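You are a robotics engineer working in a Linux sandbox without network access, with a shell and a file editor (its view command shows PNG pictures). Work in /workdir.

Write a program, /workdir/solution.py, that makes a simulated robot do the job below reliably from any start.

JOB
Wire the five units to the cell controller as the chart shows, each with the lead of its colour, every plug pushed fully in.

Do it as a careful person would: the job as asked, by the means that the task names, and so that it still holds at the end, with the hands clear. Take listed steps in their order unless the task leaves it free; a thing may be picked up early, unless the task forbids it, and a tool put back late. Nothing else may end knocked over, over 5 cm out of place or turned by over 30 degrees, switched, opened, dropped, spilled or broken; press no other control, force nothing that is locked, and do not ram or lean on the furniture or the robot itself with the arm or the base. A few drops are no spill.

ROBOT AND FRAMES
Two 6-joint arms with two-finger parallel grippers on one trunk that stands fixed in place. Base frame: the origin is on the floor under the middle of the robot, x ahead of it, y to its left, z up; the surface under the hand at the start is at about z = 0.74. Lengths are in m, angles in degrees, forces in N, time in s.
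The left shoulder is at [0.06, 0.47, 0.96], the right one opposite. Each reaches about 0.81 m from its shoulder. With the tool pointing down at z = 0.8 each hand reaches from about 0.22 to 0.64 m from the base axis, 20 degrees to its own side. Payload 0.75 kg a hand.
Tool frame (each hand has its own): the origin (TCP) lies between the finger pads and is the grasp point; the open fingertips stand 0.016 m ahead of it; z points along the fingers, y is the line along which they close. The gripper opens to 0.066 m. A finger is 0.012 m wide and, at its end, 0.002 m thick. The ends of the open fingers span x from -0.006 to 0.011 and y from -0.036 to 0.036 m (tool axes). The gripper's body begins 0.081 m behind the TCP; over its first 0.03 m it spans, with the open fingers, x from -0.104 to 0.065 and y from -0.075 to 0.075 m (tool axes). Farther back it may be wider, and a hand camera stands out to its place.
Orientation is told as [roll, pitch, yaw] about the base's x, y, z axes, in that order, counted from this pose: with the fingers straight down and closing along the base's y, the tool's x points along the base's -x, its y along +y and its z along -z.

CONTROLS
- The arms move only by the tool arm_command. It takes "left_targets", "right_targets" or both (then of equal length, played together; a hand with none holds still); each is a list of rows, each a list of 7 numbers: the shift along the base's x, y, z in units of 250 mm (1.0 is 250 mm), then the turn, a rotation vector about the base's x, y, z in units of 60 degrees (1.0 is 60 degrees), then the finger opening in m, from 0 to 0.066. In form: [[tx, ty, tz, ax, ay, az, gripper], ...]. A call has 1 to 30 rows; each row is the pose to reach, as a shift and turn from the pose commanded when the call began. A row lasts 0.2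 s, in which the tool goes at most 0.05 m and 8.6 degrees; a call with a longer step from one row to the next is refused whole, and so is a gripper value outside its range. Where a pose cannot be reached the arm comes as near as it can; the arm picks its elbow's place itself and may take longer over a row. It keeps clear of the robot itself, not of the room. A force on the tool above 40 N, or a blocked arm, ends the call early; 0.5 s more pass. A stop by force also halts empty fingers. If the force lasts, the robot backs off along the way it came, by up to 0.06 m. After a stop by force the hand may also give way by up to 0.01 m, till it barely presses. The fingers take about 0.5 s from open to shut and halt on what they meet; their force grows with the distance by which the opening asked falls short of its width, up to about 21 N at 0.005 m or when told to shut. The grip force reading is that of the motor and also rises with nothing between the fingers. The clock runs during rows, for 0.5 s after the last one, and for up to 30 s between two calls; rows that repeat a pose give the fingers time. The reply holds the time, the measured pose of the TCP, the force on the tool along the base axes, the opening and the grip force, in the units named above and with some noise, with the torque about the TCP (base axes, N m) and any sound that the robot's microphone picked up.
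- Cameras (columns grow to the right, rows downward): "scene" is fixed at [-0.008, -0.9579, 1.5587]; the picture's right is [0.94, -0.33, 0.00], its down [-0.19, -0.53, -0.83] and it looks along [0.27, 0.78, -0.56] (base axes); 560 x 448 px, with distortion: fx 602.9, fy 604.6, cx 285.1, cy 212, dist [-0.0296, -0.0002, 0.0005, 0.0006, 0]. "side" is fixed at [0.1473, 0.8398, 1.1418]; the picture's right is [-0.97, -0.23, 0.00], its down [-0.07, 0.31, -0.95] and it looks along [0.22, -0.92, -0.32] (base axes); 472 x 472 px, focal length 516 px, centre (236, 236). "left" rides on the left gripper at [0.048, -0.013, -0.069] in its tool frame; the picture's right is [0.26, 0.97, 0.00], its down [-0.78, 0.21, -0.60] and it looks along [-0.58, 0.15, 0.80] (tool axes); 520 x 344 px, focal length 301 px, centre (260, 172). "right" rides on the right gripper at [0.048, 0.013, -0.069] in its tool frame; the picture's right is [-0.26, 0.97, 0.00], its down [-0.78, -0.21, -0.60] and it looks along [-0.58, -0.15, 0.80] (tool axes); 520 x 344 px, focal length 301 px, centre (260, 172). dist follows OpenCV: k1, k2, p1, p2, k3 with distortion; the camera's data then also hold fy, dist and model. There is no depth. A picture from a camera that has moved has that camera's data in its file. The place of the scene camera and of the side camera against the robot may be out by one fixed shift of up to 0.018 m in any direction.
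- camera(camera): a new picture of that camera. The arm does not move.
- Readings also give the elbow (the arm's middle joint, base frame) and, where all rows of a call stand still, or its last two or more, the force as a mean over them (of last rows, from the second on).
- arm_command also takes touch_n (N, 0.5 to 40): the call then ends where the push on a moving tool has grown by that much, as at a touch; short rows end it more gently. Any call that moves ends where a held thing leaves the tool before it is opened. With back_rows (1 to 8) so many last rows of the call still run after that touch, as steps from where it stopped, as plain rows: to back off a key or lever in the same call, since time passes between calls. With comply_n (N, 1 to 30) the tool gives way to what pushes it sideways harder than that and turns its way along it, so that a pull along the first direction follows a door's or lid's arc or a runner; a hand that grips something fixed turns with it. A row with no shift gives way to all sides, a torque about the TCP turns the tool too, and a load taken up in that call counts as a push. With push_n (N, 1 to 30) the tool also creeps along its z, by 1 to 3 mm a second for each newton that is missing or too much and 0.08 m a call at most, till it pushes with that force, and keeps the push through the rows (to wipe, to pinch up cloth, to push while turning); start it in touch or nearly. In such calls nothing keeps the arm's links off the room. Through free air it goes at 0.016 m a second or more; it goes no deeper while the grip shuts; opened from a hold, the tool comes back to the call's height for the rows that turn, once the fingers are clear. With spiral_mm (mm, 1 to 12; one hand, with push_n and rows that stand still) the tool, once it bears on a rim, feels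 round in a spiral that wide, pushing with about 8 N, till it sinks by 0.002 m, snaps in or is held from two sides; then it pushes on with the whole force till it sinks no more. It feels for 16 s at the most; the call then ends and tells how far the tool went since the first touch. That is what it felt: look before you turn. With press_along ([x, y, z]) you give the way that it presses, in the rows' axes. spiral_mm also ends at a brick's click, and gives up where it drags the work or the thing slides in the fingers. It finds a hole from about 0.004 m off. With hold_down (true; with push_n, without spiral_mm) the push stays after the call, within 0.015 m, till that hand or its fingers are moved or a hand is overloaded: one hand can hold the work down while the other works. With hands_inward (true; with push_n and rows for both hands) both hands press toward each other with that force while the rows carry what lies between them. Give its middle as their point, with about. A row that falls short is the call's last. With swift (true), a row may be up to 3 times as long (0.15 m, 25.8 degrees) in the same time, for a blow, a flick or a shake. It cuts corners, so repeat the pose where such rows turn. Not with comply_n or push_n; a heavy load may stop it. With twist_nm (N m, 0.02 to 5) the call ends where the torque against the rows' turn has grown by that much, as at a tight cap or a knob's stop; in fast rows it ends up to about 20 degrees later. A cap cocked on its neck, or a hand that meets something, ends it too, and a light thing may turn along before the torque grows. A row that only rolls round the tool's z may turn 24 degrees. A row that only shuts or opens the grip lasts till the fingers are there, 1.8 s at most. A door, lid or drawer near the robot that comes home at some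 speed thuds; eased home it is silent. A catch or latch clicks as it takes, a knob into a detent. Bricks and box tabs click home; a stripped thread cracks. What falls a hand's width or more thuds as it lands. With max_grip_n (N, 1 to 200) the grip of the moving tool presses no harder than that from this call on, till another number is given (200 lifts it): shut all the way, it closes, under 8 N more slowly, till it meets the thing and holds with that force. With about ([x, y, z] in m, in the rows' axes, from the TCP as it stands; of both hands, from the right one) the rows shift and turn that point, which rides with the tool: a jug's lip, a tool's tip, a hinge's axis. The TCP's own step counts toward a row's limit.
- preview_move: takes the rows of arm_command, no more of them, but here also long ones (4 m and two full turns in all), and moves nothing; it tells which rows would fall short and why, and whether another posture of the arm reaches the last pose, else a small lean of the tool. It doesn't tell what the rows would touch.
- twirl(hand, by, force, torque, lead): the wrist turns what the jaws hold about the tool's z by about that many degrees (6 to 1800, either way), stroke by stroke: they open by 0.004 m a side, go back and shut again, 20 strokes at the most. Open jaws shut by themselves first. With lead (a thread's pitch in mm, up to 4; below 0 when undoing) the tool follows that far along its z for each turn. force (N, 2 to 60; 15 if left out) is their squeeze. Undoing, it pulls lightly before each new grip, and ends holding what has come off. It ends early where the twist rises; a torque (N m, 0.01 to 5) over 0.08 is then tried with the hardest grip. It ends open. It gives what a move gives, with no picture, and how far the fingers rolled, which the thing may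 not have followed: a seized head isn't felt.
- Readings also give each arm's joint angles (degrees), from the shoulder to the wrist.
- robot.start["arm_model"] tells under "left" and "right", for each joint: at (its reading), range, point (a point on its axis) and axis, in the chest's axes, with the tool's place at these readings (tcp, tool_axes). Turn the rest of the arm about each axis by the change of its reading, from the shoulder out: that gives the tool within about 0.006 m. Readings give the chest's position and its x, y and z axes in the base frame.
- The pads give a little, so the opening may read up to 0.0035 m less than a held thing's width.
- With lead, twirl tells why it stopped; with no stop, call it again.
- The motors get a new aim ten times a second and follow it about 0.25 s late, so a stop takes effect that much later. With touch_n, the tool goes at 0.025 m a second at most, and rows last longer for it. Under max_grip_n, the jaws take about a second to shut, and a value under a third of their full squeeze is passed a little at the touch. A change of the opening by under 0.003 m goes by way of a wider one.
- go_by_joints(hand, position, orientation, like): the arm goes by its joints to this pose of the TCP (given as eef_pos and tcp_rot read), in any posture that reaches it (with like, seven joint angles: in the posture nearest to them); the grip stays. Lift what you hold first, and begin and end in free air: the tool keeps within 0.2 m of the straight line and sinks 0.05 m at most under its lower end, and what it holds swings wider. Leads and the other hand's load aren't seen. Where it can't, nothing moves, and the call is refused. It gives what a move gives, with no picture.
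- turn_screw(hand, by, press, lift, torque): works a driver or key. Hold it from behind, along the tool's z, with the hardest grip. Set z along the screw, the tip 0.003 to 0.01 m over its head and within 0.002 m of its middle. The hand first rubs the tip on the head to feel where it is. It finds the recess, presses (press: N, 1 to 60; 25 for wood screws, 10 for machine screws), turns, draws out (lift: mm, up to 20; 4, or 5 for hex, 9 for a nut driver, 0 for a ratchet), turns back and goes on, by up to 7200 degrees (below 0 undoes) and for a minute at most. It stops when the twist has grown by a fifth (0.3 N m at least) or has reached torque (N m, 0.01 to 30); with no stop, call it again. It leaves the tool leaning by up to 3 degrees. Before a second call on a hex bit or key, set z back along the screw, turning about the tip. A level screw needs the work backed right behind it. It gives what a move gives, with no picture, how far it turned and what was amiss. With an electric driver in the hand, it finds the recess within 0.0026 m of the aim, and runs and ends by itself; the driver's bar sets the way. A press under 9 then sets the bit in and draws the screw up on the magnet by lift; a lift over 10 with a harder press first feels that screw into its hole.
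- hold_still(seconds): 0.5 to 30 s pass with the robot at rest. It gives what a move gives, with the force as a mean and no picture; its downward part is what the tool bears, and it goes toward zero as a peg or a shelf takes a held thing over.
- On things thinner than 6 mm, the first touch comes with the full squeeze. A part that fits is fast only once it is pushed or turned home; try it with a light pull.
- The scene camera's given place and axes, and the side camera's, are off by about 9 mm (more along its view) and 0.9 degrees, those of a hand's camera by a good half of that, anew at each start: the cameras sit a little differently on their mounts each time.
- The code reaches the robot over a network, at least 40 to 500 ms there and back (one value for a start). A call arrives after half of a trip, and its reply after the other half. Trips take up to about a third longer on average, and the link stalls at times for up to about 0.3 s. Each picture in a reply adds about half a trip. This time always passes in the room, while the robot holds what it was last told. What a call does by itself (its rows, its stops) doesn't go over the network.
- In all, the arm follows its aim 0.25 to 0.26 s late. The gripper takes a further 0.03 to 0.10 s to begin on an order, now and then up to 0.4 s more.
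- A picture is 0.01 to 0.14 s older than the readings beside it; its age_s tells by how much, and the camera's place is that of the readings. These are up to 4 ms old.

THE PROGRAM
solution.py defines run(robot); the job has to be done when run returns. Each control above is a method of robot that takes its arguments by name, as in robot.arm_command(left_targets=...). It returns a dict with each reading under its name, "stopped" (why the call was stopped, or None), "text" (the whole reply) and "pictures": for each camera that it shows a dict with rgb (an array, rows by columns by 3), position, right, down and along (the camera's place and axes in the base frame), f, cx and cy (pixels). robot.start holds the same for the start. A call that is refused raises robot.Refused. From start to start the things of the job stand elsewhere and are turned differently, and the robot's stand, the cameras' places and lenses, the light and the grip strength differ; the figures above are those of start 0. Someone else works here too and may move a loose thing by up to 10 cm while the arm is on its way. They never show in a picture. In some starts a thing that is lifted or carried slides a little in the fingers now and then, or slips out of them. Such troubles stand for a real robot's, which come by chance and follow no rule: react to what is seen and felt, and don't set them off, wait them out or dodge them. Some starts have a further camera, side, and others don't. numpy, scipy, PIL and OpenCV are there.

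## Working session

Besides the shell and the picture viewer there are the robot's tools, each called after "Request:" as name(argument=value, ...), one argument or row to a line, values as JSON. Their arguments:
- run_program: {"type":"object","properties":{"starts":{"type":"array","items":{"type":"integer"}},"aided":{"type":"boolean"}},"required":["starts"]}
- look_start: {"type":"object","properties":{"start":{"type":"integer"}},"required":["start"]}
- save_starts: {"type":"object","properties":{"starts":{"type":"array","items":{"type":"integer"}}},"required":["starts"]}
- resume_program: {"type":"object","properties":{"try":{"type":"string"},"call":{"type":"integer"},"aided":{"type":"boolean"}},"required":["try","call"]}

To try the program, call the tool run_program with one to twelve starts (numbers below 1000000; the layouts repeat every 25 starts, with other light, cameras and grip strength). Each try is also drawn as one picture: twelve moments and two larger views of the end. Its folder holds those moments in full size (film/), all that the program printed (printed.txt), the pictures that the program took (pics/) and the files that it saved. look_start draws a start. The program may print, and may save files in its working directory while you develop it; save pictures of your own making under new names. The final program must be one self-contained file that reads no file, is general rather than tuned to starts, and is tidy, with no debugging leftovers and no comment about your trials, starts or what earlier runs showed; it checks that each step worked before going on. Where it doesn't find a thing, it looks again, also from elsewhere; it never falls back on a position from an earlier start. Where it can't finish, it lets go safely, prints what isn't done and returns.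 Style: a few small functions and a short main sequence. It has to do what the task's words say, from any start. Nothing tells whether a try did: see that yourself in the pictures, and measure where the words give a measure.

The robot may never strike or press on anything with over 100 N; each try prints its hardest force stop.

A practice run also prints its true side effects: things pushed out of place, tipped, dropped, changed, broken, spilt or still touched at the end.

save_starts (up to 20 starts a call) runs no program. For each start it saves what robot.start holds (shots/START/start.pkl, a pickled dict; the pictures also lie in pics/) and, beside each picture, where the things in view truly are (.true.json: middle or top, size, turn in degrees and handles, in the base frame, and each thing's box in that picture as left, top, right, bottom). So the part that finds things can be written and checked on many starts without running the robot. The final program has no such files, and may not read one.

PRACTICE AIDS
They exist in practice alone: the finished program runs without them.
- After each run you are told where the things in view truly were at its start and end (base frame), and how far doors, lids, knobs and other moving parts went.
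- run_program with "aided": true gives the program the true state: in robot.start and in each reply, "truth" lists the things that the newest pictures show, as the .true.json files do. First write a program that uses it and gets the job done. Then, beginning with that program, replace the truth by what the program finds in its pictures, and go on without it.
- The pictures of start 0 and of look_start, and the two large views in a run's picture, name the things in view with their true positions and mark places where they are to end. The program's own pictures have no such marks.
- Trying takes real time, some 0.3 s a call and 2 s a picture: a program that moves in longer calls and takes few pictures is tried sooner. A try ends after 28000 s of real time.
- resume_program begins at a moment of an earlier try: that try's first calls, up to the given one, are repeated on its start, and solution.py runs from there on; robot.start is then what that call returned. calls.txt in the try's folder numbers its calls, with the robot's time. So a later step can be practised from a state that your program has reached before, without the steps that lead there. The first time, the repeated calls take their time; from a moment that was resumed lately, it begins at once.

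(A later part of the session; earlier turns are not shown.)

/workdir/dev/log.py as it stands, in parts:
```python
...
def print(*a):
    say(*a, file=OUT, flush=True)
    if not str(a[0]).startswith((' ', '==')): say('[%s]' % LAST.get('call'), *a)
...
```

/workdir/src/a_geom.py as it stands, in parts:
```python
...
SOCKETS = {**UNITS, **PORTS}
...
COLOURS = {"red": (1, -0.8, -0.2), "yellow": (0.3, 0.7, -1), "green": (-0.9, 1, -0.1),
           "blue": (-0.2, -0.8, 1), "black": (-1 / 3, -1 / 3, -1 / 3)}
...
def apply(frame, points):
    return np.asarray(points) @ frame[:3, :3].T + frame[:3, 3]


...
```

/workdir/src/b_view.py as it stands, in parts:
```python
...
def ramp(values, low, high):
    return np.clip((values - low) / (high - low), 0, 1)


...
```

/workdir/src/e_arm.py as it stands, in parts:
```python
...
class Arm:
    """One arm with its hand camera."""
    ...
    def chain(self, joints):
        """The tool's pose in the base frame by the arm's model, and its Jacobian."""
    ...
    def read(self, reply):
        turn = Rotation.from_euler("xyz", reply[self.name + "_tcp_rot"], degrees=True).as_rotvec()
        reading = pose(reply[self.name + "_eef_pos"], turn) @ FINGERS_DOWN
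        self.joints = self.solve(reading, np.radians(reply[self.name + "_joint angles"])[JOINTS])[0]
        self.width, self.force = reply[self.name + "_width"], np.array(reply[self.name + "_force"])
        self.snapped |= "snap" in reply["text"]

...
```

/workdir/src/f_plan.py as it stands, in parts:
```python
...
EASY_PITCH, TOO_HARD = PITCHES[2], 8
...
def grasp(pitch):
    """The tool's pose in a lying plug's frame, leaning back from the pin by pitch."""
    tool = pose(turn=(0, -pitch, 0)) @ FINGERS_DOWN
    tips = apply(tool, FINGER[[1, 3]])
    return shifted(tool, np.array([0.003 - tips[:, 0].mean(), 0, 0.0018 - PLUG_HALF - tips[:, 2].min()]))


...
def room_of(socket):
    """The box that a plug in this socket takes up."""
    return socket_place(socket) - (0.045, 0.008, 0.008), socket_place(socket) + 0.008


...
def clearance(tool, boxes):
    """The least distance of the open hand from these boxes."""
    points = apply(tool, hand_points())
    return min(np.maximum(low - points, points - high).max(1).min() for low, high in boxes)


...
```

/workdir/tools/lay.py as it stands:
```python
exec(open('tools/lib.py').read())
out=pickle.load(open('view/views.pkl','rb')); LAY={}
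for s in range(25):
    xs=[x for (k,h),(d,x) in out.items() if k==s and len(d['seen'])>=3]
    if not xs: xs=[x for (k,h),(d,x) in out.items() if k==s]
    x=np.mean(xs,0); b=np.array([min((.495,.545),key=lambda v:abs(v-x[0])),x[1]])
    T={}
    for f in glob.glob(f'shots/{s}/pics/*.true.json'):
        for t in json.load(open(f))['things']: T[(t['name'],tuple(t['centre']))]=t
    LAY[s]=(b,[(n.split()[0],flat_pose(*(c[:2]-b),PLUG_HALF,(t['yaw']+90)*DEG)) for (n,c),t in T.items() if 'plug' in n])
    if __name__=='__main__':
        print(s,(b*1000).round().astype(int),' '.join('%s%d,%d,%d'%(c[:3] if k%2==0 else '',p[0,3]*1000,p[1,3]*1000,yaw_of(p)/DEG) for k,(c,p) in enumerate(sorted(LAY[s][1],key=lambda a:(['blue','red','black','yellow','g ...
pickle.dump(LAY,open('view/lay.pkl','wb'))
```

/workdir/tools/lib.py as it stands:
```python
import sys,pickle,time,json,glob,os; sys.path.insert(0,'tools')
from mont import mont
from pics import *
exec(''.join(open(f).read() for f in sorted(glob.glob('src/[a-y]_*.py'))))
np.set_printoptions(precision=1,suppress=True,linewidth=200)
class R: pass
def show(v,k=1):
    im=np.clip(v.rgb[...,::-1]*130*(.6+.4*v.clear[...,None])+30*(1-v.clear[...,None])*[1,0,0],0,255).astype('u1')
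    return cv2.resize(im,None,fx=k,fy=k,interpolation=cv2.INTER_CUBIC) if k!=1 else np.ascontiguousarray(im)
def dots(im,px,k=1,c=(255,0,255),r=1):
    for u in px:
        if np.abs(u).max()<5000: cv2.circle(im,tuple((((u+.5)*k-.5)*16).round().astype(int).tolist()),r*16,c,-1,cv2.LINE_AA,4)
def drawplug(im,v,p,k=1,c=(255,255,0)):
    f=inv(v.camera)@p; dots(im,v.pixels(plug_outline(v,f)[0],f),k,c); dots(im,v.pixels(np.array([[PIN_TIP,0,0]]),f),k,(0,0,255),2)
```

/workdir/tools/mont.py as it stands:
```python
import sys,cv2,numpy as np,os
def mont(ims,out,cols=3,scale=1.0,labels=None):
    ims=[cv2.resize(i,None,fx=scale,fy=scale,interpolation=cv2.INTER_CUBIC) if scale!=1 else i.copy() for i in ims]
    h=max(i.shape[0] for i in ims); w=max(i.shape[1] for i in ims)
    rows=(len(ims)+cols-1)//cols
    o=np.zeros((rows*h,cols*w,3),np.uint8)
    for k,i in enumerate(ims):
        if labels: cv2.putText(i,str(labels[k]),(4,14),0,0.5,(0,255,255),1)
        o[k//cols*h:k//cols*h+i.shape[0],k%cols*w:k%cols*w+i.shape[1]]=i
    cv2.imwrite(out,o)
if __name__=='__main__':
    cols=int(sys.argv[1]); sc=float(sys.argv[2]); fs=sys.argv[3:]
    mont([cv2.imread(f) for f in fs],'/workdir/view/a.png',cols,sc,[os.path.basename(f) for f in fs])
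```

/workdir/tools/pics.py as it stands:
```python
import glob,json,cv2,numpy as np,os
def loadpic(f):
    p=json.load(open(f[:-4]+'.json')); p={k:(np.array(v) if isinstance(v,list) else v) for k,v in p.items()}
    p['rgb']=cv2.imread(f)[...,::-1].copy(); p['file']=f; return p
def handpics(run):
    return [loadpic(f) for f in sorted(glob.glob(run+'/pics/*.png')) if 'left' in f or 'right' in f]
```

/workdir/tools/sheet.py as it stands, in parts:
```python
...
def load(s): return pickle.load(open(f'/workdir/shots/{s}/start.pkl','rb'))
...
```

View /workdir/start0/pics/000_scene.png

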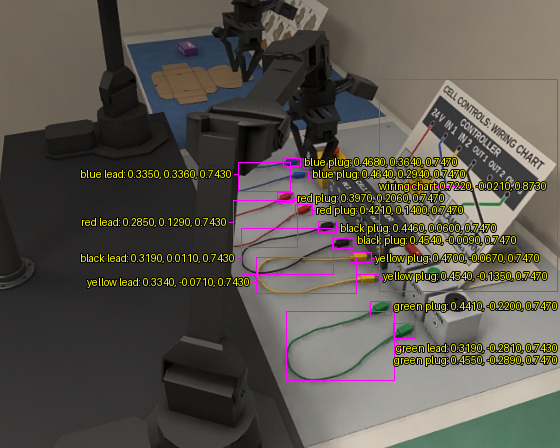

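View /workdir/runs/014_start16/film.png

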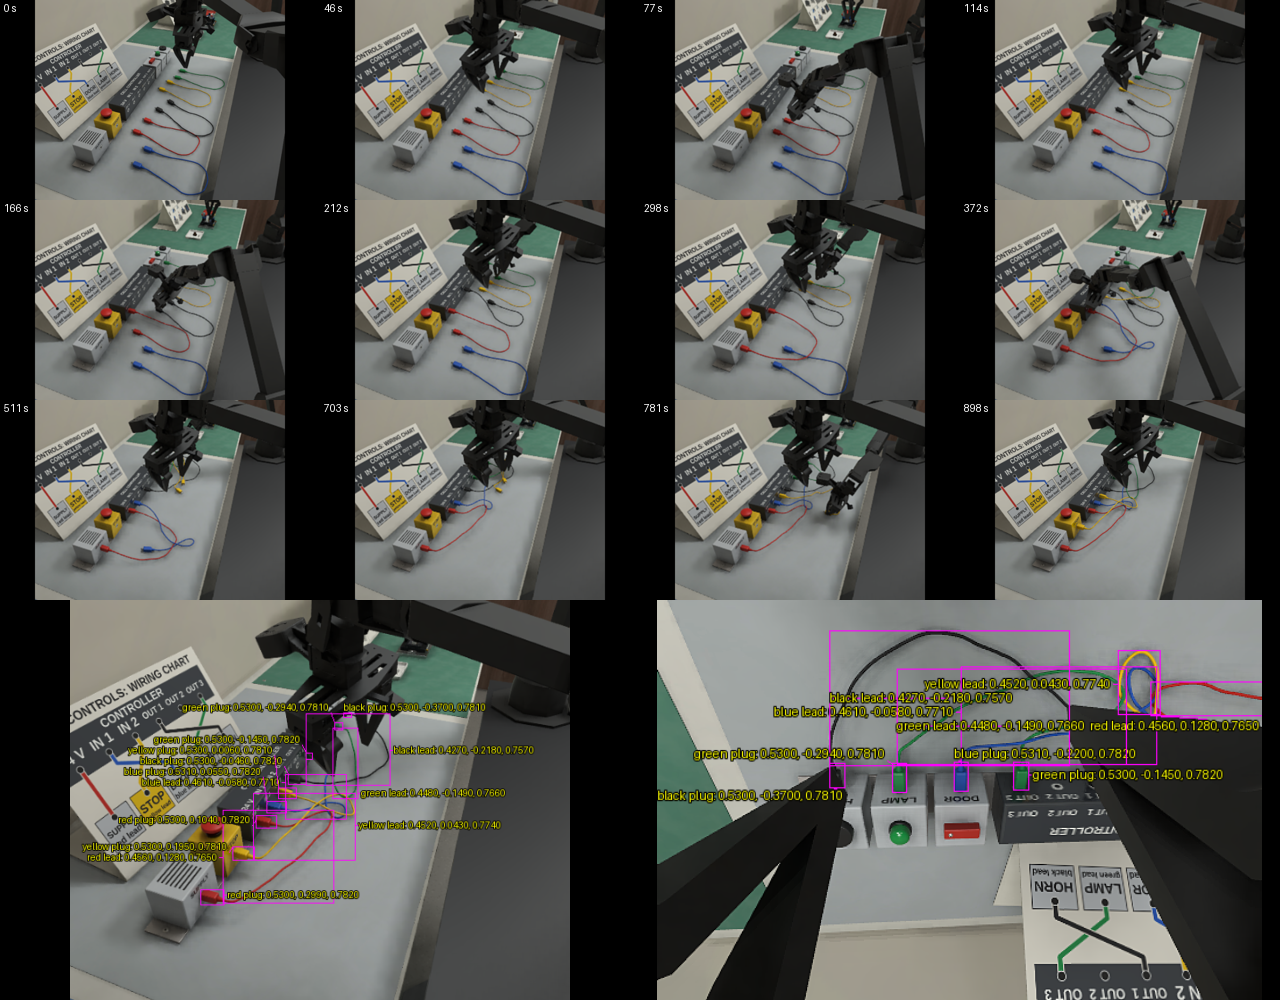

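```bash
cd /workdir; python tools/lay.py; for s in 0 5 16 20; do echo "--- $s"; grep -E '^== (pick|plug_in|set_down|make_sure)|^[^ =]' runs/014_start$s/log.txt | cut -c1-110 | head -44; done
```

```text
0 [495  31] blu-26,332,-3 -30,262,-3 red-97,174,20 -74,108,20 bla-48,28,7 -40,-40,2 yel-25,-98,-12 -40,-166,-12 gre-53,-251,11 -39,-320,11
1 [495  31] blu-103,377,12 -88,308,12 red-83,176,19 -67,108,16 bla-88,12,-14 -110,-53,-20 yel-27,-59,-25 -63,-119,-28 gre-36,-217,-23 -64,-282,-23
2 [545 -26] blu-167,317,25 -138,252,24 red-99,200,11 -139,126,21 bla-61,54,-1 -68,-12,-14 yel-89,-141,-6 -97,-210,-6 gre-123,-294,14 -106,-362,14
3 [545 -78] blu-116,352,14 -99,285,12 red-77,193,-29 -113,132,-29 bla-46,30,19 -24,-35,19 yel-139,7,1 -138,-62,1 gre-123,-262,37 -81,-319,37
4 [545 -15] blu-102,286,26 -68,225,28 red-55,166,-12 -71,97,-12 bla-90,-15,-7 -98,-85,-7 yel-90,-125,10 -78,-194,11 gre-40,-269,-24 -69,-333,-23
5 [545 -78] blu-98,354,-29 -133,294,-29 red-78,148,-2 -80,78,-3 bla-70,-2,-29 -107,-62,-31 yel-37,-90,-4 -54,-160,-4 gre-22,-246,-21 -49,-311,-23
6 [545  80] blu-109,323,-14 -127,255,-14 red-84,165,31 -49,107,25 bla-38,22,-8 -45,-47,-6 yel-118,-6,5 -109,-75,3 gre-26,-157,-11 -39,-225,-11
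7 [545 -26] blu-119,327,-3 -122,257,-3 red-133,187,2 -133,117,1 bla-60,32,-24 -87,-31,-25 yel-89,-153,2 -87,-223,2 gre-163,-273,23 -136,-338,23
8 [545  43] blu-98,307,-23 -125,242,-23 red-114,188,-2 -116,118,-2 bla-28,64,-29 -63,3,-29 yel-56,-52,20 -32,-117,19 gre-49,-227,-6 -57,-297,-6
9 [495  82] blu-97,330,25 -69,266,24 red-72,148,-21 -97,83,-22 bla-113,7,24 -86,-57,25 yel-75,-103,-14 -104,-169,-8 gre-75,-258,-19 -97,-324,-19
10 [545 -25] blu-190,332,39 -144,267,48 red-56,191,1 -56,121,1 bla-45,33,-11 -59,-35,-11 yel-33,-156,-23 -60,-220,-23 gre-125,-206,-4 -130,-275,-4
11 [ 545 -123] blu-109,322,-24 -138,258,-24 red-30,259,-11 -43,190,-11 bla-84,48,4 -79,-21,4 yel-30,-127,-11 -44,-195,-11 gre-109,-227,6 -101,-297,6
12 [495  27] blu-21,394,-14 -37,326,-14 red-77,149,18 -54,83,18 bla-47,21,12 -33,-45,9 yel-53,-144,-17 -77,-209,-20 gre-68,-313,-25 -98,-376,-25
13 [545  26] blu-85,314,25 -54,250,25 red-97,177,-19 -122,112,-21 bla-69,-7,28 -36,-69,28 yel-126,-106,-25 -156,-169,-25 gre-108,-274,32 -71,-334,32
14 [545 -63] blu-112,342,29 -78,281,29 red-178,136,29 -144,75,29 bla-122,-3,29 -88,-64,29 yel-54,-132,5 -49,-202,5 gre-66,-302,5 -60,-372,5
15 [ 495 -118] blu-27,318,-2 -29,248,-2 red-57,211,2 -56,141,-1 bla-52,103,-12 -69,35,-14 yel-38,-89,-4 -44,-158,-9 gre-68,-213,-31 -101,-274,-31
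16 [545 -10] blu-126,309,-5 -133,239,-5 red-64,179,-6 -76,110,-10 bla-96,36,-18 -125,-26,-25 yel-58,-101,-11 -72,-169,-11 gre-94,-220,-4 -99,-290,-4
17 [545  83] blu-61,375,8 -52,305,5 red-58,212,-28 -93,152,-29 bla-46,26,12 -32,-42,12 yel-90,-89,-17 -118,-152,-25 gre-73,-243,-35 -114,-300,-36
18 [495  24] blu-55,313,20 -29,247,25 red-29,157,-24 -59,93,-24 bla-59,32,26 -26,-30,29 yel-104,-62,14 -86,-129,14 gre-73,-312,21 -47,-378,21
19 [545 -21] blu-76,315,-4 -81,245,-4 red-67,193,1 -66,123,1 bla-85,-11,36 -42,-67,37 yel-71,-135,-37 -115,-189,-41 gre-162,-277,21 -137,-342,21
20 [545 -17] blu-46,312,-17 -69,247,-22 red-23,173,-26 -53,110,-25 bla-85,7,-25 -115,-56,-25 yel-35,-117,-16 -54,-184,-14 gre-52,-240,-33 -90,-299,-33
21 [545 -36] blu-102,323,29 -69,261,29 red-149,94,1 -138,27,-3 bla-43,48,-9 -55,-20,-8 yel-86,-97,14 -69,-165,14 gre-158,-255,-38 -201,-310,-38
22 [545 -82] blu-176,321,33 -138,262,33 red-47,175,-18 -69,109,-18 bla-45,65,2 -43,-4,2 yel-119,-83,-16 -138,-150,-16 gre-75,-257,37 -33,-313,37
23 [545 -17] blu-130,309,29 -100,247,25 red-130,183,8 -117,114,4 bla-48,146,-6 -59,77,-1 yel-118,-116,3 -114,-186,3 gre-43,-239,-26 -75,-301,-26
24 [545  30] blu-199,299,46 -153,246,38 red-102,180,-25 -132,116,-23 bla-53,8,5 -41,-60,9 yel-98,-110,-29 -134,-170,-29 gre-28,-231,-29 -60,-294,-29
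--- 0
== pick t=36 call 14 left ('red', [-74.0, 110.0, 18.0]) 24
== plug_in t=52 call 21 left 24 V 24 0
== pick t=82 call 41 right ('black', [-40.0, -38.0, 2.0]) 30
== plug_in t=98 call 48 right OUT 1 30 10
== pick t=135 call 71 right ('green', [-54.0, -250.0, 10.0]) 17
== set_down t=147 call 78 right green [-130.  -240.     7.5    0.     0.     0. ]
== pick t=162 call 87 right ('green', [-40.0, -320.0, 9.0]) 10
== plug_in t=175 call 94 right LAMP 10 0
== pick t=217 call 124 right ('black', [-48.0, 30.0, 7.0]) 36
== plug_in t=233 call 131 right HORN 36 -10
== pick t=261 call 150 right ('yellow', [-40.0, -165.0, -7.0]) 30
== plug_in t=276 call 157 right IN 2 30 20
== make_sure t=310 call 182 IN 2
== pick t=321 call 187 left ('blue', [-27.0, 335.0, -1.0]) 10
== plug_in t=335 call 194 left IN 1 10 0
== make_sure t=359 call 211 IN 1
STOP stopped in row 3 (left hand): the force on the tool passed its limit at 40 N (the readings are from after
the plug in IN 1 stands out
== make_sure t=377 call 224 IN 1
== pick t=407 call 246 left ('red', [-98.0, 176.0, 18.0]) 17
== plug_in t=420 call 253 left SUPPLY 17 0
== pick t=455 call 274 left ('blue', [-31.0, 258.0, 35.0]) 30
== set_down t=470 call 281 left blue [-170.   -20.     7.5    0.     0.     0. ]
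== pick t=485 call 290 right ('blue', [-167.0, -30.0, -30.0]) 24
the blue plug is not where it was
== pick t=504 call 296 right ('yellow', [-25.0, -97.0, -5.0]) 24
== set_down t=518 call 304 right yellow [-230.   -40.     7.5    0.     0.     0. ]
== pick t=532 call 313 right ('green', [-132.0, -239.0, 2.0]) 17
== plug_in t=549 call 321 right OUT 3 17 0
STOP stopped in row 3 (right hand): the force on the tool passed its limit at 40 N (the readings are from afte
STOP stopped in row 2 (right hand): the force on the tool passed its limit at 47 N (the readings are from afte
== make_sure t=583 call 346 OUT 3
STOP stopped in row 3 (right hand): the force on the tool passed its limit at 40 N (the readings are from afte
the plug in OUT 3 stands out
== make_sure t=606 call 362 OUT 3
STOP stopped in row 3 (right hand): the force on the tool passed its limit at 40 N (the readings are from afte
the plug in OUT 3 stands out
== make_sure t=623 call 374 OUT 3
STOP stopped in row 3 (right hand): the force on the tool passed its limit at 40 N (the readings are from afte
== pick t=651 call 394 left ('yellow', [-223.0, -24.0, 97.0]) 10
== plug_in t=665 call 401 left STOP 10 0
== make_sure t=692 call 420 STOP
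== pick t=724 call 443 right ('blue', [-169.0, -24.0, -35.0]) 24
the blue plug is not where it was
--- 5
== pick t=36 call 14 right ('black', [-70.0, -11.0, -30.0]) 24
== plug_in t=55 call 22 right OUT 1 24 0
== pick t=97 call 50 left ('red', [-80.0, 68.0, 0.0]) 30
== plug_in t=114 call 57 left 24 V 30 -10
== pick t=141 call 76 left ('red', [-78.0, 139.0, -4.0]) 24
== plug_in t=157 call 83 left SUPPLY 24 0
== pick t=189 call 105 right ('yellow', [-54.0, -169.0, -4.0]) 24
== plug_in t=205 call 112 right IN 2 24 10
== make_sure t=229 call 129 IN 2
== pick t=239 call 134 left ('blue', [-98.0, 346.0, -30.0]) 17
== plug_in t=254 call 141 left IN 1 17 -30
== make_sure t=277 call 157 IN 1
the plug in IN 1 stands out
== make_sure t=304 call 176 IN 1
the plug in IN 1 stands out
== make_sure t=330 call 195 IN 1
the plug in IN 1 stands out
== make_sure t=356 call 215 IN 1
the plug in IN 1 stands out
== make_sure t=384 call 235 IN 1
the plug in IN 1 stands out
== make_sure t=409 call 254 IN 1
== pick t=427 call 261 right ('yellow', [-36.0, -98.0, -3.0]) 24
== set_down t=441 call 268 right yellow [-230.   100.     7.5    0.     0.     0. ]
== pick t=460 call 278 left ('yellow', [-228.0, 104.0, -12.0]) 24
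the yellow plug is not where it was
== pick t=498 call 295 right ('green', [-23.0, -256.0, -21.0]) 24
== plug_in t=515 call 302 right OUT 3 24 0
== pick t=543 call 321 right ('green', [-50.0, -320.0, -25.0]) 17
== plug_in t=558 call 328 right LAMP 17 0
== pick t=591 call 350 right ('black', [-106.0, -72.0, -30.0]) 17
== plug_in t=606 call 357 right HORN 17 0
== pick t=636 call 377 left ('yellow', [-228.0, 104.0, -12.0]) 24
the yellow plug is not where it was
== pick t=669 call 394 left ('yellow', [-228.0, 104.0, -12.0]) 24
the yellow plug is not where it was
== pick t=712 call 413 left ('blue', [-130.0, 285.0, 9.0]) 24
== set_down t=726 call 420 left blue [-230.     0.     7.5    0.     0.     0. ]
SOUND pop
STOP stopped in row 6 (left hand): the arm was blocked; the commanded pose is now the measured one
SOUND pop
STOP stopped in row 5 (left hand): the force on the tool passed its limit at 40 N (the readings are from after
== pick t=747 call 430 right ('blue', [-246.0, -20.0, -17.0]) 24
the blue plug is not where it was
--- 16
== pick t=69 call 26 left ('red', [-76.0, 119.0, -12.0]) 24
== plug_in t=84 call 33 left 24 V 24 0
== pick t=114 call 53 right ('green', [-99.0, -281.0, -5.0]) 17
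== plug_in t=127 call 60 right LAMP 17 0
== pick t=155 call 80 left ('black', [-95.0, 46.0, -18.0]) 30
== plug_in t=171 call 87 left OUT 1 30 -30
== pick t=203 call 109 right ('green', [-94.0, -211.0, -3.0]) 17
== plug_in t=218 call 116 right OUT 3 17 0
== pick t=246 call 136 left ('red', [-64.0, 188.0, -7.0]) 24
== plug_in t=261 call 143 left SUPPLY 24 0
== pick t=291 call 165 right ('yellow', [-71.0, -160.0, -9.0]) 30
== plug_in t=307 call 173 right IN 2 30 20
== make_sure t=328 call 189 IN 2
== pick t=338 call 194 left ('blue', [-127.0, 319.0, -4.0]) 17
== plug_in t=353 call 202 left IN 1 17 -20
== pick t=392 call 226 right ('yellow', [-58.0, -91.0, -9.0]) 24
== set_down t=407 call 234 right yellow [-210.    40.     7.5    0.     0.     0. ]
== pick t=424 call 244 left ('yellow', [-205.0, 38.0, 40.0]) 24
== plug_in t=438 call 251 left STOP 24 0
== make_sure t=461 call 268 STOP
== pick t=491 call 290 right ('black', [-123.0, -19.0, -15.0]) 24
== plug_in t=507 call 298 right HORN 24 -10
SOUND pop, pop
== make_sure t=529 call 314 HORN
== pick t=545 call 321 left ('blue', [-131.0, 249.0, 16.0]) 24
== set_down t=559 call 328 left blue [-210.    20.     7.5    0.     0.     0. ]
== pick t=576 call 338 right ('blue', [-222.0, 8.0, -38.0]) 24
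== plug_in t=589 call 345 right DOOR 24 0
== make_sure t=623 call 370 SUPPLY
== make_sure t=630 call 373 STOP
== make_sure t=632 call 375 24 V
== make_sure t=636 call 377 IN 1
== make_sure t=639 call 379 IN 2
== make_sure t=647 call 382 OUT 1
== make_sure t=655 call 385 OUT 3
== make_sure t=662 call 388 DOOR
== make_sure t=686 call 407 LAMP
== make_sure t=689 call 409 HORN
== pick t=696 call 413 right ('yellow', [-132.0, -197.0, 122.0]) 30
the yellow plug is not where it was
== pick t=711 call 419 right ('yellow', [-146.0, -203.0, 127.0]) 30
== plug_in t=725 call 426 right IN 2 30 20
== pick t=758 call 446 right ('yellow', [-118.0, -102.0, 118.0]) 24
== set_down t=771 call 453 right yellow [-210.    20.     7.5    0.     0.     0. ]
--- 20
== pick t=35 call 14 left ('red', [-53.0, 113.0, -28.0]) 24
== plug_in t=53 call 22 left 24 V 24 0
== pick t=83 call 42 right ('green', [-90.0, -295.0, -31.0]) 24
== plug_in t=98 call 50 right LAMP 24 0
== pick t=128 call 71 left ('black', [-85.0, 11.0, -24.0]) 30
== plug_in t=145 call 79 left OUT 1 30 -30
== pick t=174 call 99 right ('yellow', [-53.0, -181.0, -13.0]) 30
== plug_in t=190 call 107 right IN 2 30 20
STOP stopped in row 3 (right hand): the force on the tool passed its limit at 40 N (the readings are from afte
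== pick t=220 call 127 left ('blue', [-46.0, 317.0, -15.0]) 17
== plug_in t=235 call 134 left IN 1 17 -20
== pick t=273 call 161 left ('red', [-22.0, 177.0, -28.0]) 30
== plug_in t=288 call 168 left SUPPLY 30 10
== pick t=338 call 204 right ('black', [-114.0, -52.0, -22.0]) 24
== plug_in t=352 call 211 right HORN 24 -10
== pick t=387 call 232 right ('yellow', [-34.0, -113.0, -16.0]) 24
== set_down t=401 call 240 right yellow [-210.    20.     7.5    0.     0.     0. ]
== pick t=416 call 249 right ('green', [-52.0, -236.0, -29.0]) 24
== plug_in t=431 call 257 right OUT 3 24 0
== pick t=460 call 278 left ('yellow', [-197.0, 33.0, 38.0]) 24
the yellow plug is not where it was
== pick t=474 call 283 left ('yellow', [-196.0, 32.0, 37.0]) 24
the yellow plug is not where it was
== pick t=496 call 292 left ('blue', [-71.0, 249.0, 5.0]) 24
== set_down t=510 call 299 left blue [-230.    60.     7.5    0.     0.    25. ]
== pick t=526 call 308 right ('blue', [-230.0, 59.0, 19.0]) 24
== plug_in t=540 call 316 right DOOR 24 0
== pick t=568 call 336 left ('yellow', [-198.0, 26.0, 39.0]) 24
the yellow plug is not where it was
== pick t=583 call 343 left ('yellow', [-197.0, 27.0, 38.0]) 24
the yellow plug is not where it was
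== pick t=598 call 350 left ('yellow', [-198.0, 26.0, 39.0]) 17
the yellow plug is not where it was
== pick t=609 call 355 left ('yellow', [-196.0, 32.0, 37.0]) 24
the yellow plug is not where it was
== pick t=626 call 364 left ('yellow', [-197.0, 27.0, 38.0]) 17
the yellow plug is not where it was
== pick t=640 call 371 left ('yellow', [-198.0, 26.0, 39.0]) 17
the yellow plug is not where it was
== pick t=657 call 380 left ('yellow', [-197.0, 27.0, 39.0]) 17
the yellow plug is not where it was
== pick t=672 call 387 left ('yellow', [-197.0, 27.0, 39.0]) 17
the yellow plug is not where it was
== pick t=691 call 398 left ('yellow', [-197.0, 27.0, 39.0]) 17
```

```bash
cd /workdir; mkdir -p old/v14; cp src/*.py old/v14/; cat > tools/p1.py <<'EOF'
exec(open('tools/lib.py').read())
import heapq, itertools
LAY=pickle.load(open('view/lay.pkl','rb'))
W={'SUPPLY':'red','24 V':'red','STOP':'yellow','IN 2':'yellow','DOOR':'blue','IN 1':'blue','LAMP':'green','OUT 3':'green','HORN':'black','OUT 1':'black'}
def lane_cost(plug,socket):
    near=ramp(abs(plug[1,3]-SOCKETS[socket]),0.04,0.015)*ramp(plug[0,3],-0.18,-0.10)
    return 2.5*near+6*(clearance(plug@grasp(EASY_PITCH),[room_of(socket)])<0.008)
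def plan(plugs,over=frozenset(),w1=3,w2=20):
    names=list(plugs); n=len(names)
    col=[W[s] for s in names]; goal=[SOCKETS[s] for s in names]; y0=[plugs[s][1,3] for s in names]
    mate=[[j for j in range(n) if j!=k and col[j]==col[k]][0] for k in range(n)]
    lanes=[[lane_cost(plugs[names[j]],s)*(j!=k) for j in range(n)] for k,s in enumerate(names)]
    parks=[[y0[k]+(goal[k]-y0[k])*f for f in ((0.03,) if max(l[k] for l in lanes)>1 else ())+((.45,.6) if abs(goal[k]-y0[k])>0.25 else ())] for k in range(n)]
    heap=[(0,tuple(y0),over,())]; done=set(); 
    while True:
        cost,ys,over,moves=heapq.heappop(heap)
        if (ys,over) in done: continue
        done.add((ys,over))
        if list(ys)==goal: return cost,[(names[k],col[k],y) for k,y in moves],len(done),over
        for k in range(n):
            if ys[k]==goal[k]: continue
            for y in [goal[k]]+(parks[k] if ys[k]==y0[k] else []):
                lo,hi=sorted((y,ys[k]))
                o=over|{(col[k],col[j]) for j in range(n) if lo<ys[j]<hi}
                c=(hi-lo)*sum(w1+w2*((col[k],b) in o) for b in COLOURS if (b,col[k]) in o)
                c+=30*max(abs(y-ys[mate[k]])-0.33,0)
                c+=sum(lanes[k][j] for j in range(n) if ys[j]==y0[j]) if y==goal[k] else 1
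                heapq.heappush(heap,(cost+c,ys[:k]+(y,)+ys[k+1:],o,moves+((k,y),)))
for s in range(25):
    plugs={}
    for c in COLOURS:
        ps=sorted([p for cc,p in LAY[s][1] if cc==c],key=lambda p:-p[1,3]); ss=sorted([k for k in W if W[k]==c],key=lambda k:-SOCKETS[k])
        plugs.update(zip(ss,ps))
    t=time.time(); cost,moves,n,over=plan(plugs)
    nm=lambda s,c:{'black':'K'}.get(c,c[0].upper())+('1' if SOCKETS[s]==max(SOCKETS[k] for k in W if W[k]==c) else '2')
    print(s,'%.1f'%cost,n,'%.1fs'%(time.time()-t),' '.join(nm(a,c)+('' if y==SOCKETS[a] else '(%d)'%(y*1000)) for a,c,y in moves),[a+'-'+b for a,b in over if (b,a) in over and a<=b],flush=True)
EOF
timeout 500 python tools/p1.py
```

```text
0 4.7 8871 1.9s K2(-49) K1 R2 Y1(89) Y2 B2(54) B1 G1 G2 K2 B2 R1 Y1 []
1 6.1 22674 5.7s R2 Y1(105) K1 Y2 B2(3) B1 G1 G2 K2 B2 R1 Y1 []
2 9.4 84063 24.5s R2 Y1(72) G2(-359) K2(-164) K1 Y2 G1 K2 B2(48) B1 G2 B2 R1 Y1 ['blue-yellow']
3 7.4 27151 6.3s R2 R1(197) K2(-44) Y1 K1 Y2 B2(67) B1 G1 G2 K2 B2 R1 ['red-yellow']
4 3.7 6881 1.9s K1 R2 Y1(78) Y2 B2(34) B1 G1 G2 K2 B2 R1 Y1 []
5 4.9 9966 2.0s R1(153) R2 K1 Y1(92) Y2 B2(71) B1 R1 Y1 G1 G2 K2 B2 []
6 7.0 20961 3.6s G2 R2 K2(-57) Y1 K1 Y2 B2(50) B1 G1 K2 B2 R1 ['red-yellow']
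7 5.3 25034 5.0s K2(-40) K1 R2 B2(-16) B1 R1 Y1(67) Y2 Y1 G1 G2 K2 B2 []
8 10.5 53991 12.8s K1(62) R2 K2(-6) Y1(108) Y2 G1 G2 K2 B2(43) B1 B2 R1 Y1 K1 ['black-yellow']
9 5.5 25752 7.3s R1(154) R2 K1 Y1(87) Y2 B2(56) B1 G1 G2 K2 B2 R1 Y1 []
10 4.7 16139 5.3s K2(-45) K1 R2 Y1(66) G1 G2 Y2 B2(56) R1 Y1 B1 K2 B2 []
11 4.5 16778 5.4s R2 K2(-31) K1 Y1(77) Y2 B2(51) B1 R1 Y1 G1 G2 K2 B2 []
12 6.6 36179 11.1s K2(-55) K1 Y1(71) Y2 B2(10) R1 R2 Y1 B1 G1 G2 K2 B2 []
13 4.6 8516 1.2s K2(-78) K1 R2 Y1(86) Y2 B2(47) B1 G1 G2 K2 B2 R1 Y1 []
14 4.0 5799 1.3s R2 K1 Y1(76) Y2 B2(65) B1 G1 G2 K2 B2 R1 Y1 []
15 5.4 16187 3.9s G2 K2(-195) Y1(93) Y2 K1 R2 K2 B2(46) B1 G1 B2 R1 Y1 []
16 4.7 10147 1.8s K2(-36) K1 R2 Y1(88) Y2 B2(41) B1 G1 G2 K2 B2 R1 Y1 []
17 5.9 12898 2.4s R2 K2(-51) K1 Y1(93) Y2 B2(2) B1 G1 G2 K2 B2 R1 Y1 []
18 5.8 18316 4.3s R1(162) R2 K2(-39) K1 B2(-20) B1 R1 Y1 Y2 G1 G2 K2 B2 []
19 5.0 10964 2.7s K1 R2 B2(-21) B1 R1 K2(-75) Y1(74) Y2 Y1 G1 G2 K2 B2 []
20 4.9 10045 2.0s K1 Y1(82) Y2 G1 G2 B2(46) K2 B1 B2 R1 R2 Y1 []
21 9.0 35983 7.7s R2(30) B1(316) R1 K2(-29) K1 Y1(90) Y2 G1 G2 B2(54) Y1 B1 R2 K2 B2 []
22 8.1 21834 4.6s K1(62) K2(-211) Y1(50) Y2 K1 G1(-253) G2 K2 R2 G1 B2(-15) R1 Y1 B1 B2 []
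23 5.0 11222 2.2s K2(-115) K1 R2 Y1(82) Y2 B2(45) B1 G1 G2 K2 B2 R1 Y1 []
24 4.7 6503 1.4s K2(-69) K1 R2 Y1(84) Y2 B2(-21) B1 R1 Y1 G1 G2 K2 B2 []
```

```bash
cd /workdir; grep -n -A32 '^== pick t=712' runs/014_start5/log.txt | cut -c1-170; python tools/sl.py 014_start5 135-140 -r
```

```text
647:== pick t=712 call 413 left ('blue', [-130.0, 285.0, 9.0]) 24
648-     move l   [-5.9  3.7 -3.   0.7  0.3 -2. ] q [118. -36.  34.  86.] F [ 2.  -1.8  5.7]
649- look 136 l call 415 seen 0 corr [-0.1  0.5 -0.7 -0.1  0.2  0.1] w 32.1
650-   lying blue [-129.1  283.9    7.4   -0.1    0.4   10.5] tip [-105.5  288.3    7.2] 0.74 d [ 0.9 -0.8 -0.1 -0.1  0.4  1. ] [0.415, 0.215, 0.747] -80.0 90
651-     move l   [-2.  -0.6 -2.8  0.3  0.  -0.2] q [112. -37.  33.  87.] F [-9.1  7.5  5. ]
652- look 137 l call 417 seen 0 corr [ 0.1  0.1 -1.7  0.2 -0.2  0. ] w 32.1
653-   lying blue [-129.5  283.8    6.6    0.1    1.3   11.4] tip [-106.   288.5    6. ] 0.70 d [-0.4 -0.1 -0.8  0.2  1.3  0.9] [0.415, 0.215, 0.747] -80.0 90
654-     move l   [-0.7  0.2  0.5  0.3 -0.1  0. ] q [111. -38.  32.  89.] F [-7.7  5.6  5.7]
655-     move l   [ 1.  -1.3  0.4 -0.5 -0.2 -0.1] q [111. -39.  30.  90.] F [-4.8  3.2  6.2]
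656-     grip 0.0 w 14.0
657-== set_down t=726 call 420 left blue [-230.     0.     7.5    0.     0.     0. ]
658-SOUND pop
659-     move l   [25.7 21.9 -9.5  2.  -0.7  2.7] q [ 54. -23.  66.  81.] F [ 5.8 20.1  5.5]
660- look 138 l call 422 seen 0 corr [-0.4  0.2 -1.1  0.   0.2  0. ] w 14.0
661-   held blue [-204.    22.2   27.2    0.8    0.8    3.4] tip [-180.    23.6   26.9] 0.80 d [ 0.1 -0.1 -0.1 -1.2  1.4  0.8] [0.342, -0.047, 0.769] -88.0 91
662-     move l   [29.5 11.6  4.2 -0.3 -0.5  3. ] q [ 51. -25.  66.  81.] F [16.3 19.4  5.6]
663-STOP stopped in row 6 (left hand): the arm was blocked; the commanded pose is now the measured one
664-     move l STOPPED  [34.5 17.7  2.9  0.2 -0.9  3.4] q [ 52. -25.  65.  82.] F [1.6 4.6 0.8]
665-SOUND pop
666-     move l  0 [-51.2 -36.3  10.4  -2.9   1.6  -4.6] q [ 50. -23.  65.  81.] F [-4.8 15.5  1.8]
667-     grip 0.026 w 26.0
668-STOP stopped in row 5 (left hand): the force on the tool passed its limit at 40 N (the readings are from after the stop) (hand on the robot's body); the commanded pos
669-     move l STOPPED  [-10.9 -10.3 -26.1  -0.3   1.4   0.1] q [ 49. -21.  67.  83.] F [ 3.1 -9.1  1.3]
670-== next_job t=740 call 427
671-     move l   [-20.5 -38.8  16.   -3.4   1.8  -5.5] q [91. 16. 84. 12.] F [-0.1 -1.4 -5. ]
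672-     move r   [-0.9 -2.1 -0.5  0.1 -0.1 -0.2] q [98. 26. 88.  9.] F [-1.1 -1.1 -1.3]
673- look 139 r call 430 seen 1 corr [ 0.2  0.3 -0.   0.   0.   0.1] w 66.2
674-   survey yellow (-226 108 -14) 0.67
675-   survey blue (-246 -19 -16) 0.62
676-== pick t=747 call 430 right ('blue', [-246.0, -20.0, -17.0]) 24
677-     move r   [-2.3 -4.9 -3.8 -0.7 -0.5  0.3] q [100. -34.  52. 112.] F [-2.  -7.4  4.5]
678- look 140 r call 432 seen 2 corr [-0.3  1.2  0.5  0.2 -0.1  0.2] w 32.0
679-   lying blue [-242.3  -22.7    7.8    0.    -0.1  -19.5] tip [-219.7  -30.7    7.9] 0.41 d [ 4.7 -1.9  0.3  0.  -0.1 -2.8] [0.299, -0.092, 0.752] -93.0 98
```

View /workdir/view/a.png

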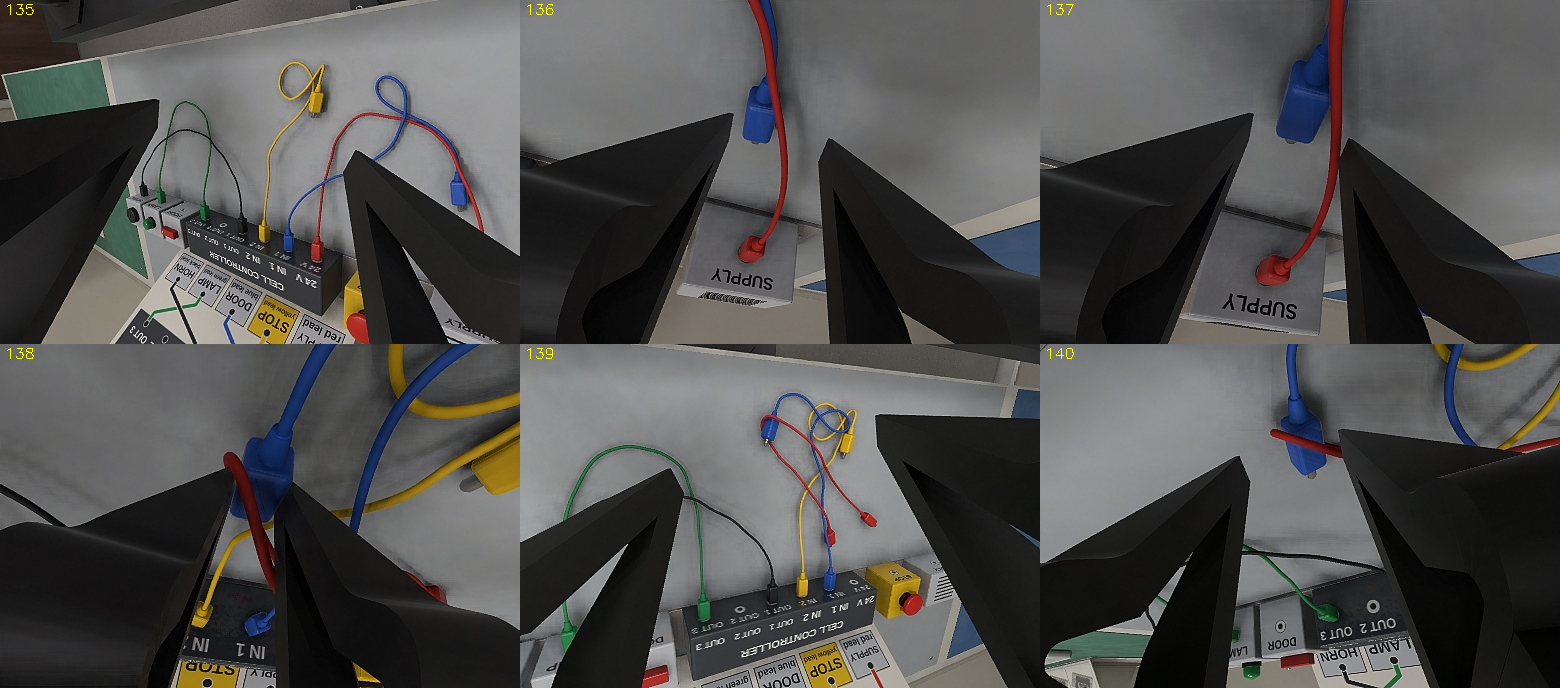

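```bash
cd /workdir; grep -n "robot's body" runs/*/log.txt runs/*/printed.txt | cut -c1-260; sed -n 420,430p runs/014_start5/calls.txt | cut -c1-400; python - <<'EOF'
exec(open('tools/lib.py').read())
log=pickle.load(open('runs/014_start5/log.pkl','rb'))
st=pickle.load(open('shots/5/start.pkl','rb'))
r=R(); r.start=st
arm=Arm(r,'left')
for m in log['moves']:
    if not m['ok'] and m['arm']=='left':
        for q in (m['q0'],m['q'],m['goal']):
            T=arm.chain(q)[0]; print((T[:3,3]*1000).round(), T[:3,2].round(2)*100, apply(T,[0.065,0,-0.081])*1000, apply(T,[0.048,-0.013,-0.069])*1000,np.degrees(q))
        print()
EOF
python tools/mont.py 2>/dev/null; python - <<'EOF'
import cv2
a=cv2.imread('/workdir/start0/pics/000_side.png'); import glob
fs=sorted(glob.glob('/workdir/runs/014_start5/film/*')); print(fs)
b=cv2.imread(fs[10]); print(b.shape)
import numpy as np
b=cv2.resize(b,None,fx=472/b.shape[0],fy=472/b.shape[0])
cv2.imwrite('/workdir/view/a.png',cv2.convertScaleAbs(np.hstack([a,b]),alpha=1.8))
EOF
```

```text
runs/014_start5/log.txt:668:STOP stopped in row 5 (left hand): the force on the tool passed its limit at 40 N (the readings are from after the stop) (hand on the robot's body); the commanded pose is now the measured one
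runs/014_start5/printed.txt:12:[427] STOP stopped in row 5 (left hand): the force on the tool passed its limit at 40 N (the readings are from after the stop) (hand on the robot's body); the commanded pose is now the measured one
420 726.5 s arm_command
421 730.0 s arm_command
422 730.4 s camera
423 733.1 s arm_command
424 735.4 s arm_command
425 736.9 s arm_command
426 738.4 s arm_command
427 740.2 s arm_command
428 744.6 s arm_command
429 747.0 s arm_command
430 747.4 s camera
[350. -48. 774.] [ 39.   5. -92.] [258.4 -55.8 823.3] [279.6 -67.3 818.6] [ 68.2  59.2  51.2 -24.7  65.7  81.1]
[355. -42. 766.] [ 40.   6. -92.] [263.2 -50.9 813.8] [284.4 -62.1 809.1] [ 67.7  59.6  52.3 -25.5  64.7  81.8]
[321. -60. 763.] [ 38.   4. -92.] [229.5 -63.1 812.4] [250.  -75.6 807.5] [ 71.1  59.9  51.9 -24.5  64.7  81.4]

[303. -79. 776.] [ 37.  -1. -93.] [213.2 -78.1 827.6] [233.4 -91.3 822.9] [ 72.7  59.6  49.7 -22.5  65.   81.3]
[271. -88. 779.] [ 35.  -2. -94.] [181.9 -87.1 832.4] [ 202.  -100.2  827.2] [ 75.7  59.3  49.3 -21.   66.6  83.3]
[282. -77. 805.] [ 37.  -1. -93.] [191.4 -76.5 856. ] [211.5 -89.6 851.3] [ 74.8  54.9  53.3 -22.4  66.8  82.7]

['/workdir/runs/014_start5/film/00_0s.png', '/workdir/runs/014_start5/film/01_59s.png', '/workdir/runs/014_start5/film/02_95s.png', '/workdir/runs/014_start5/film/03_167s.png', '/workdir/runs/014_start5/film/04_265s.png', '/workdir/runs/014_start5/film/05_408s.png', '/workdir/runs/014_start5/film/06_573s.png', '/workdir/runs/014_start5/film/07_787s.png', '/workdir/runs/014_start5/film/08_971s.png', '/workdir/runs/014_start5/film/09_1199s.png', '/workdir/runs/014_start5/film/10_1403s.png', '/workdir/runs/014_start5/film/11_1641s.png']
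(400, 640, 3)
```

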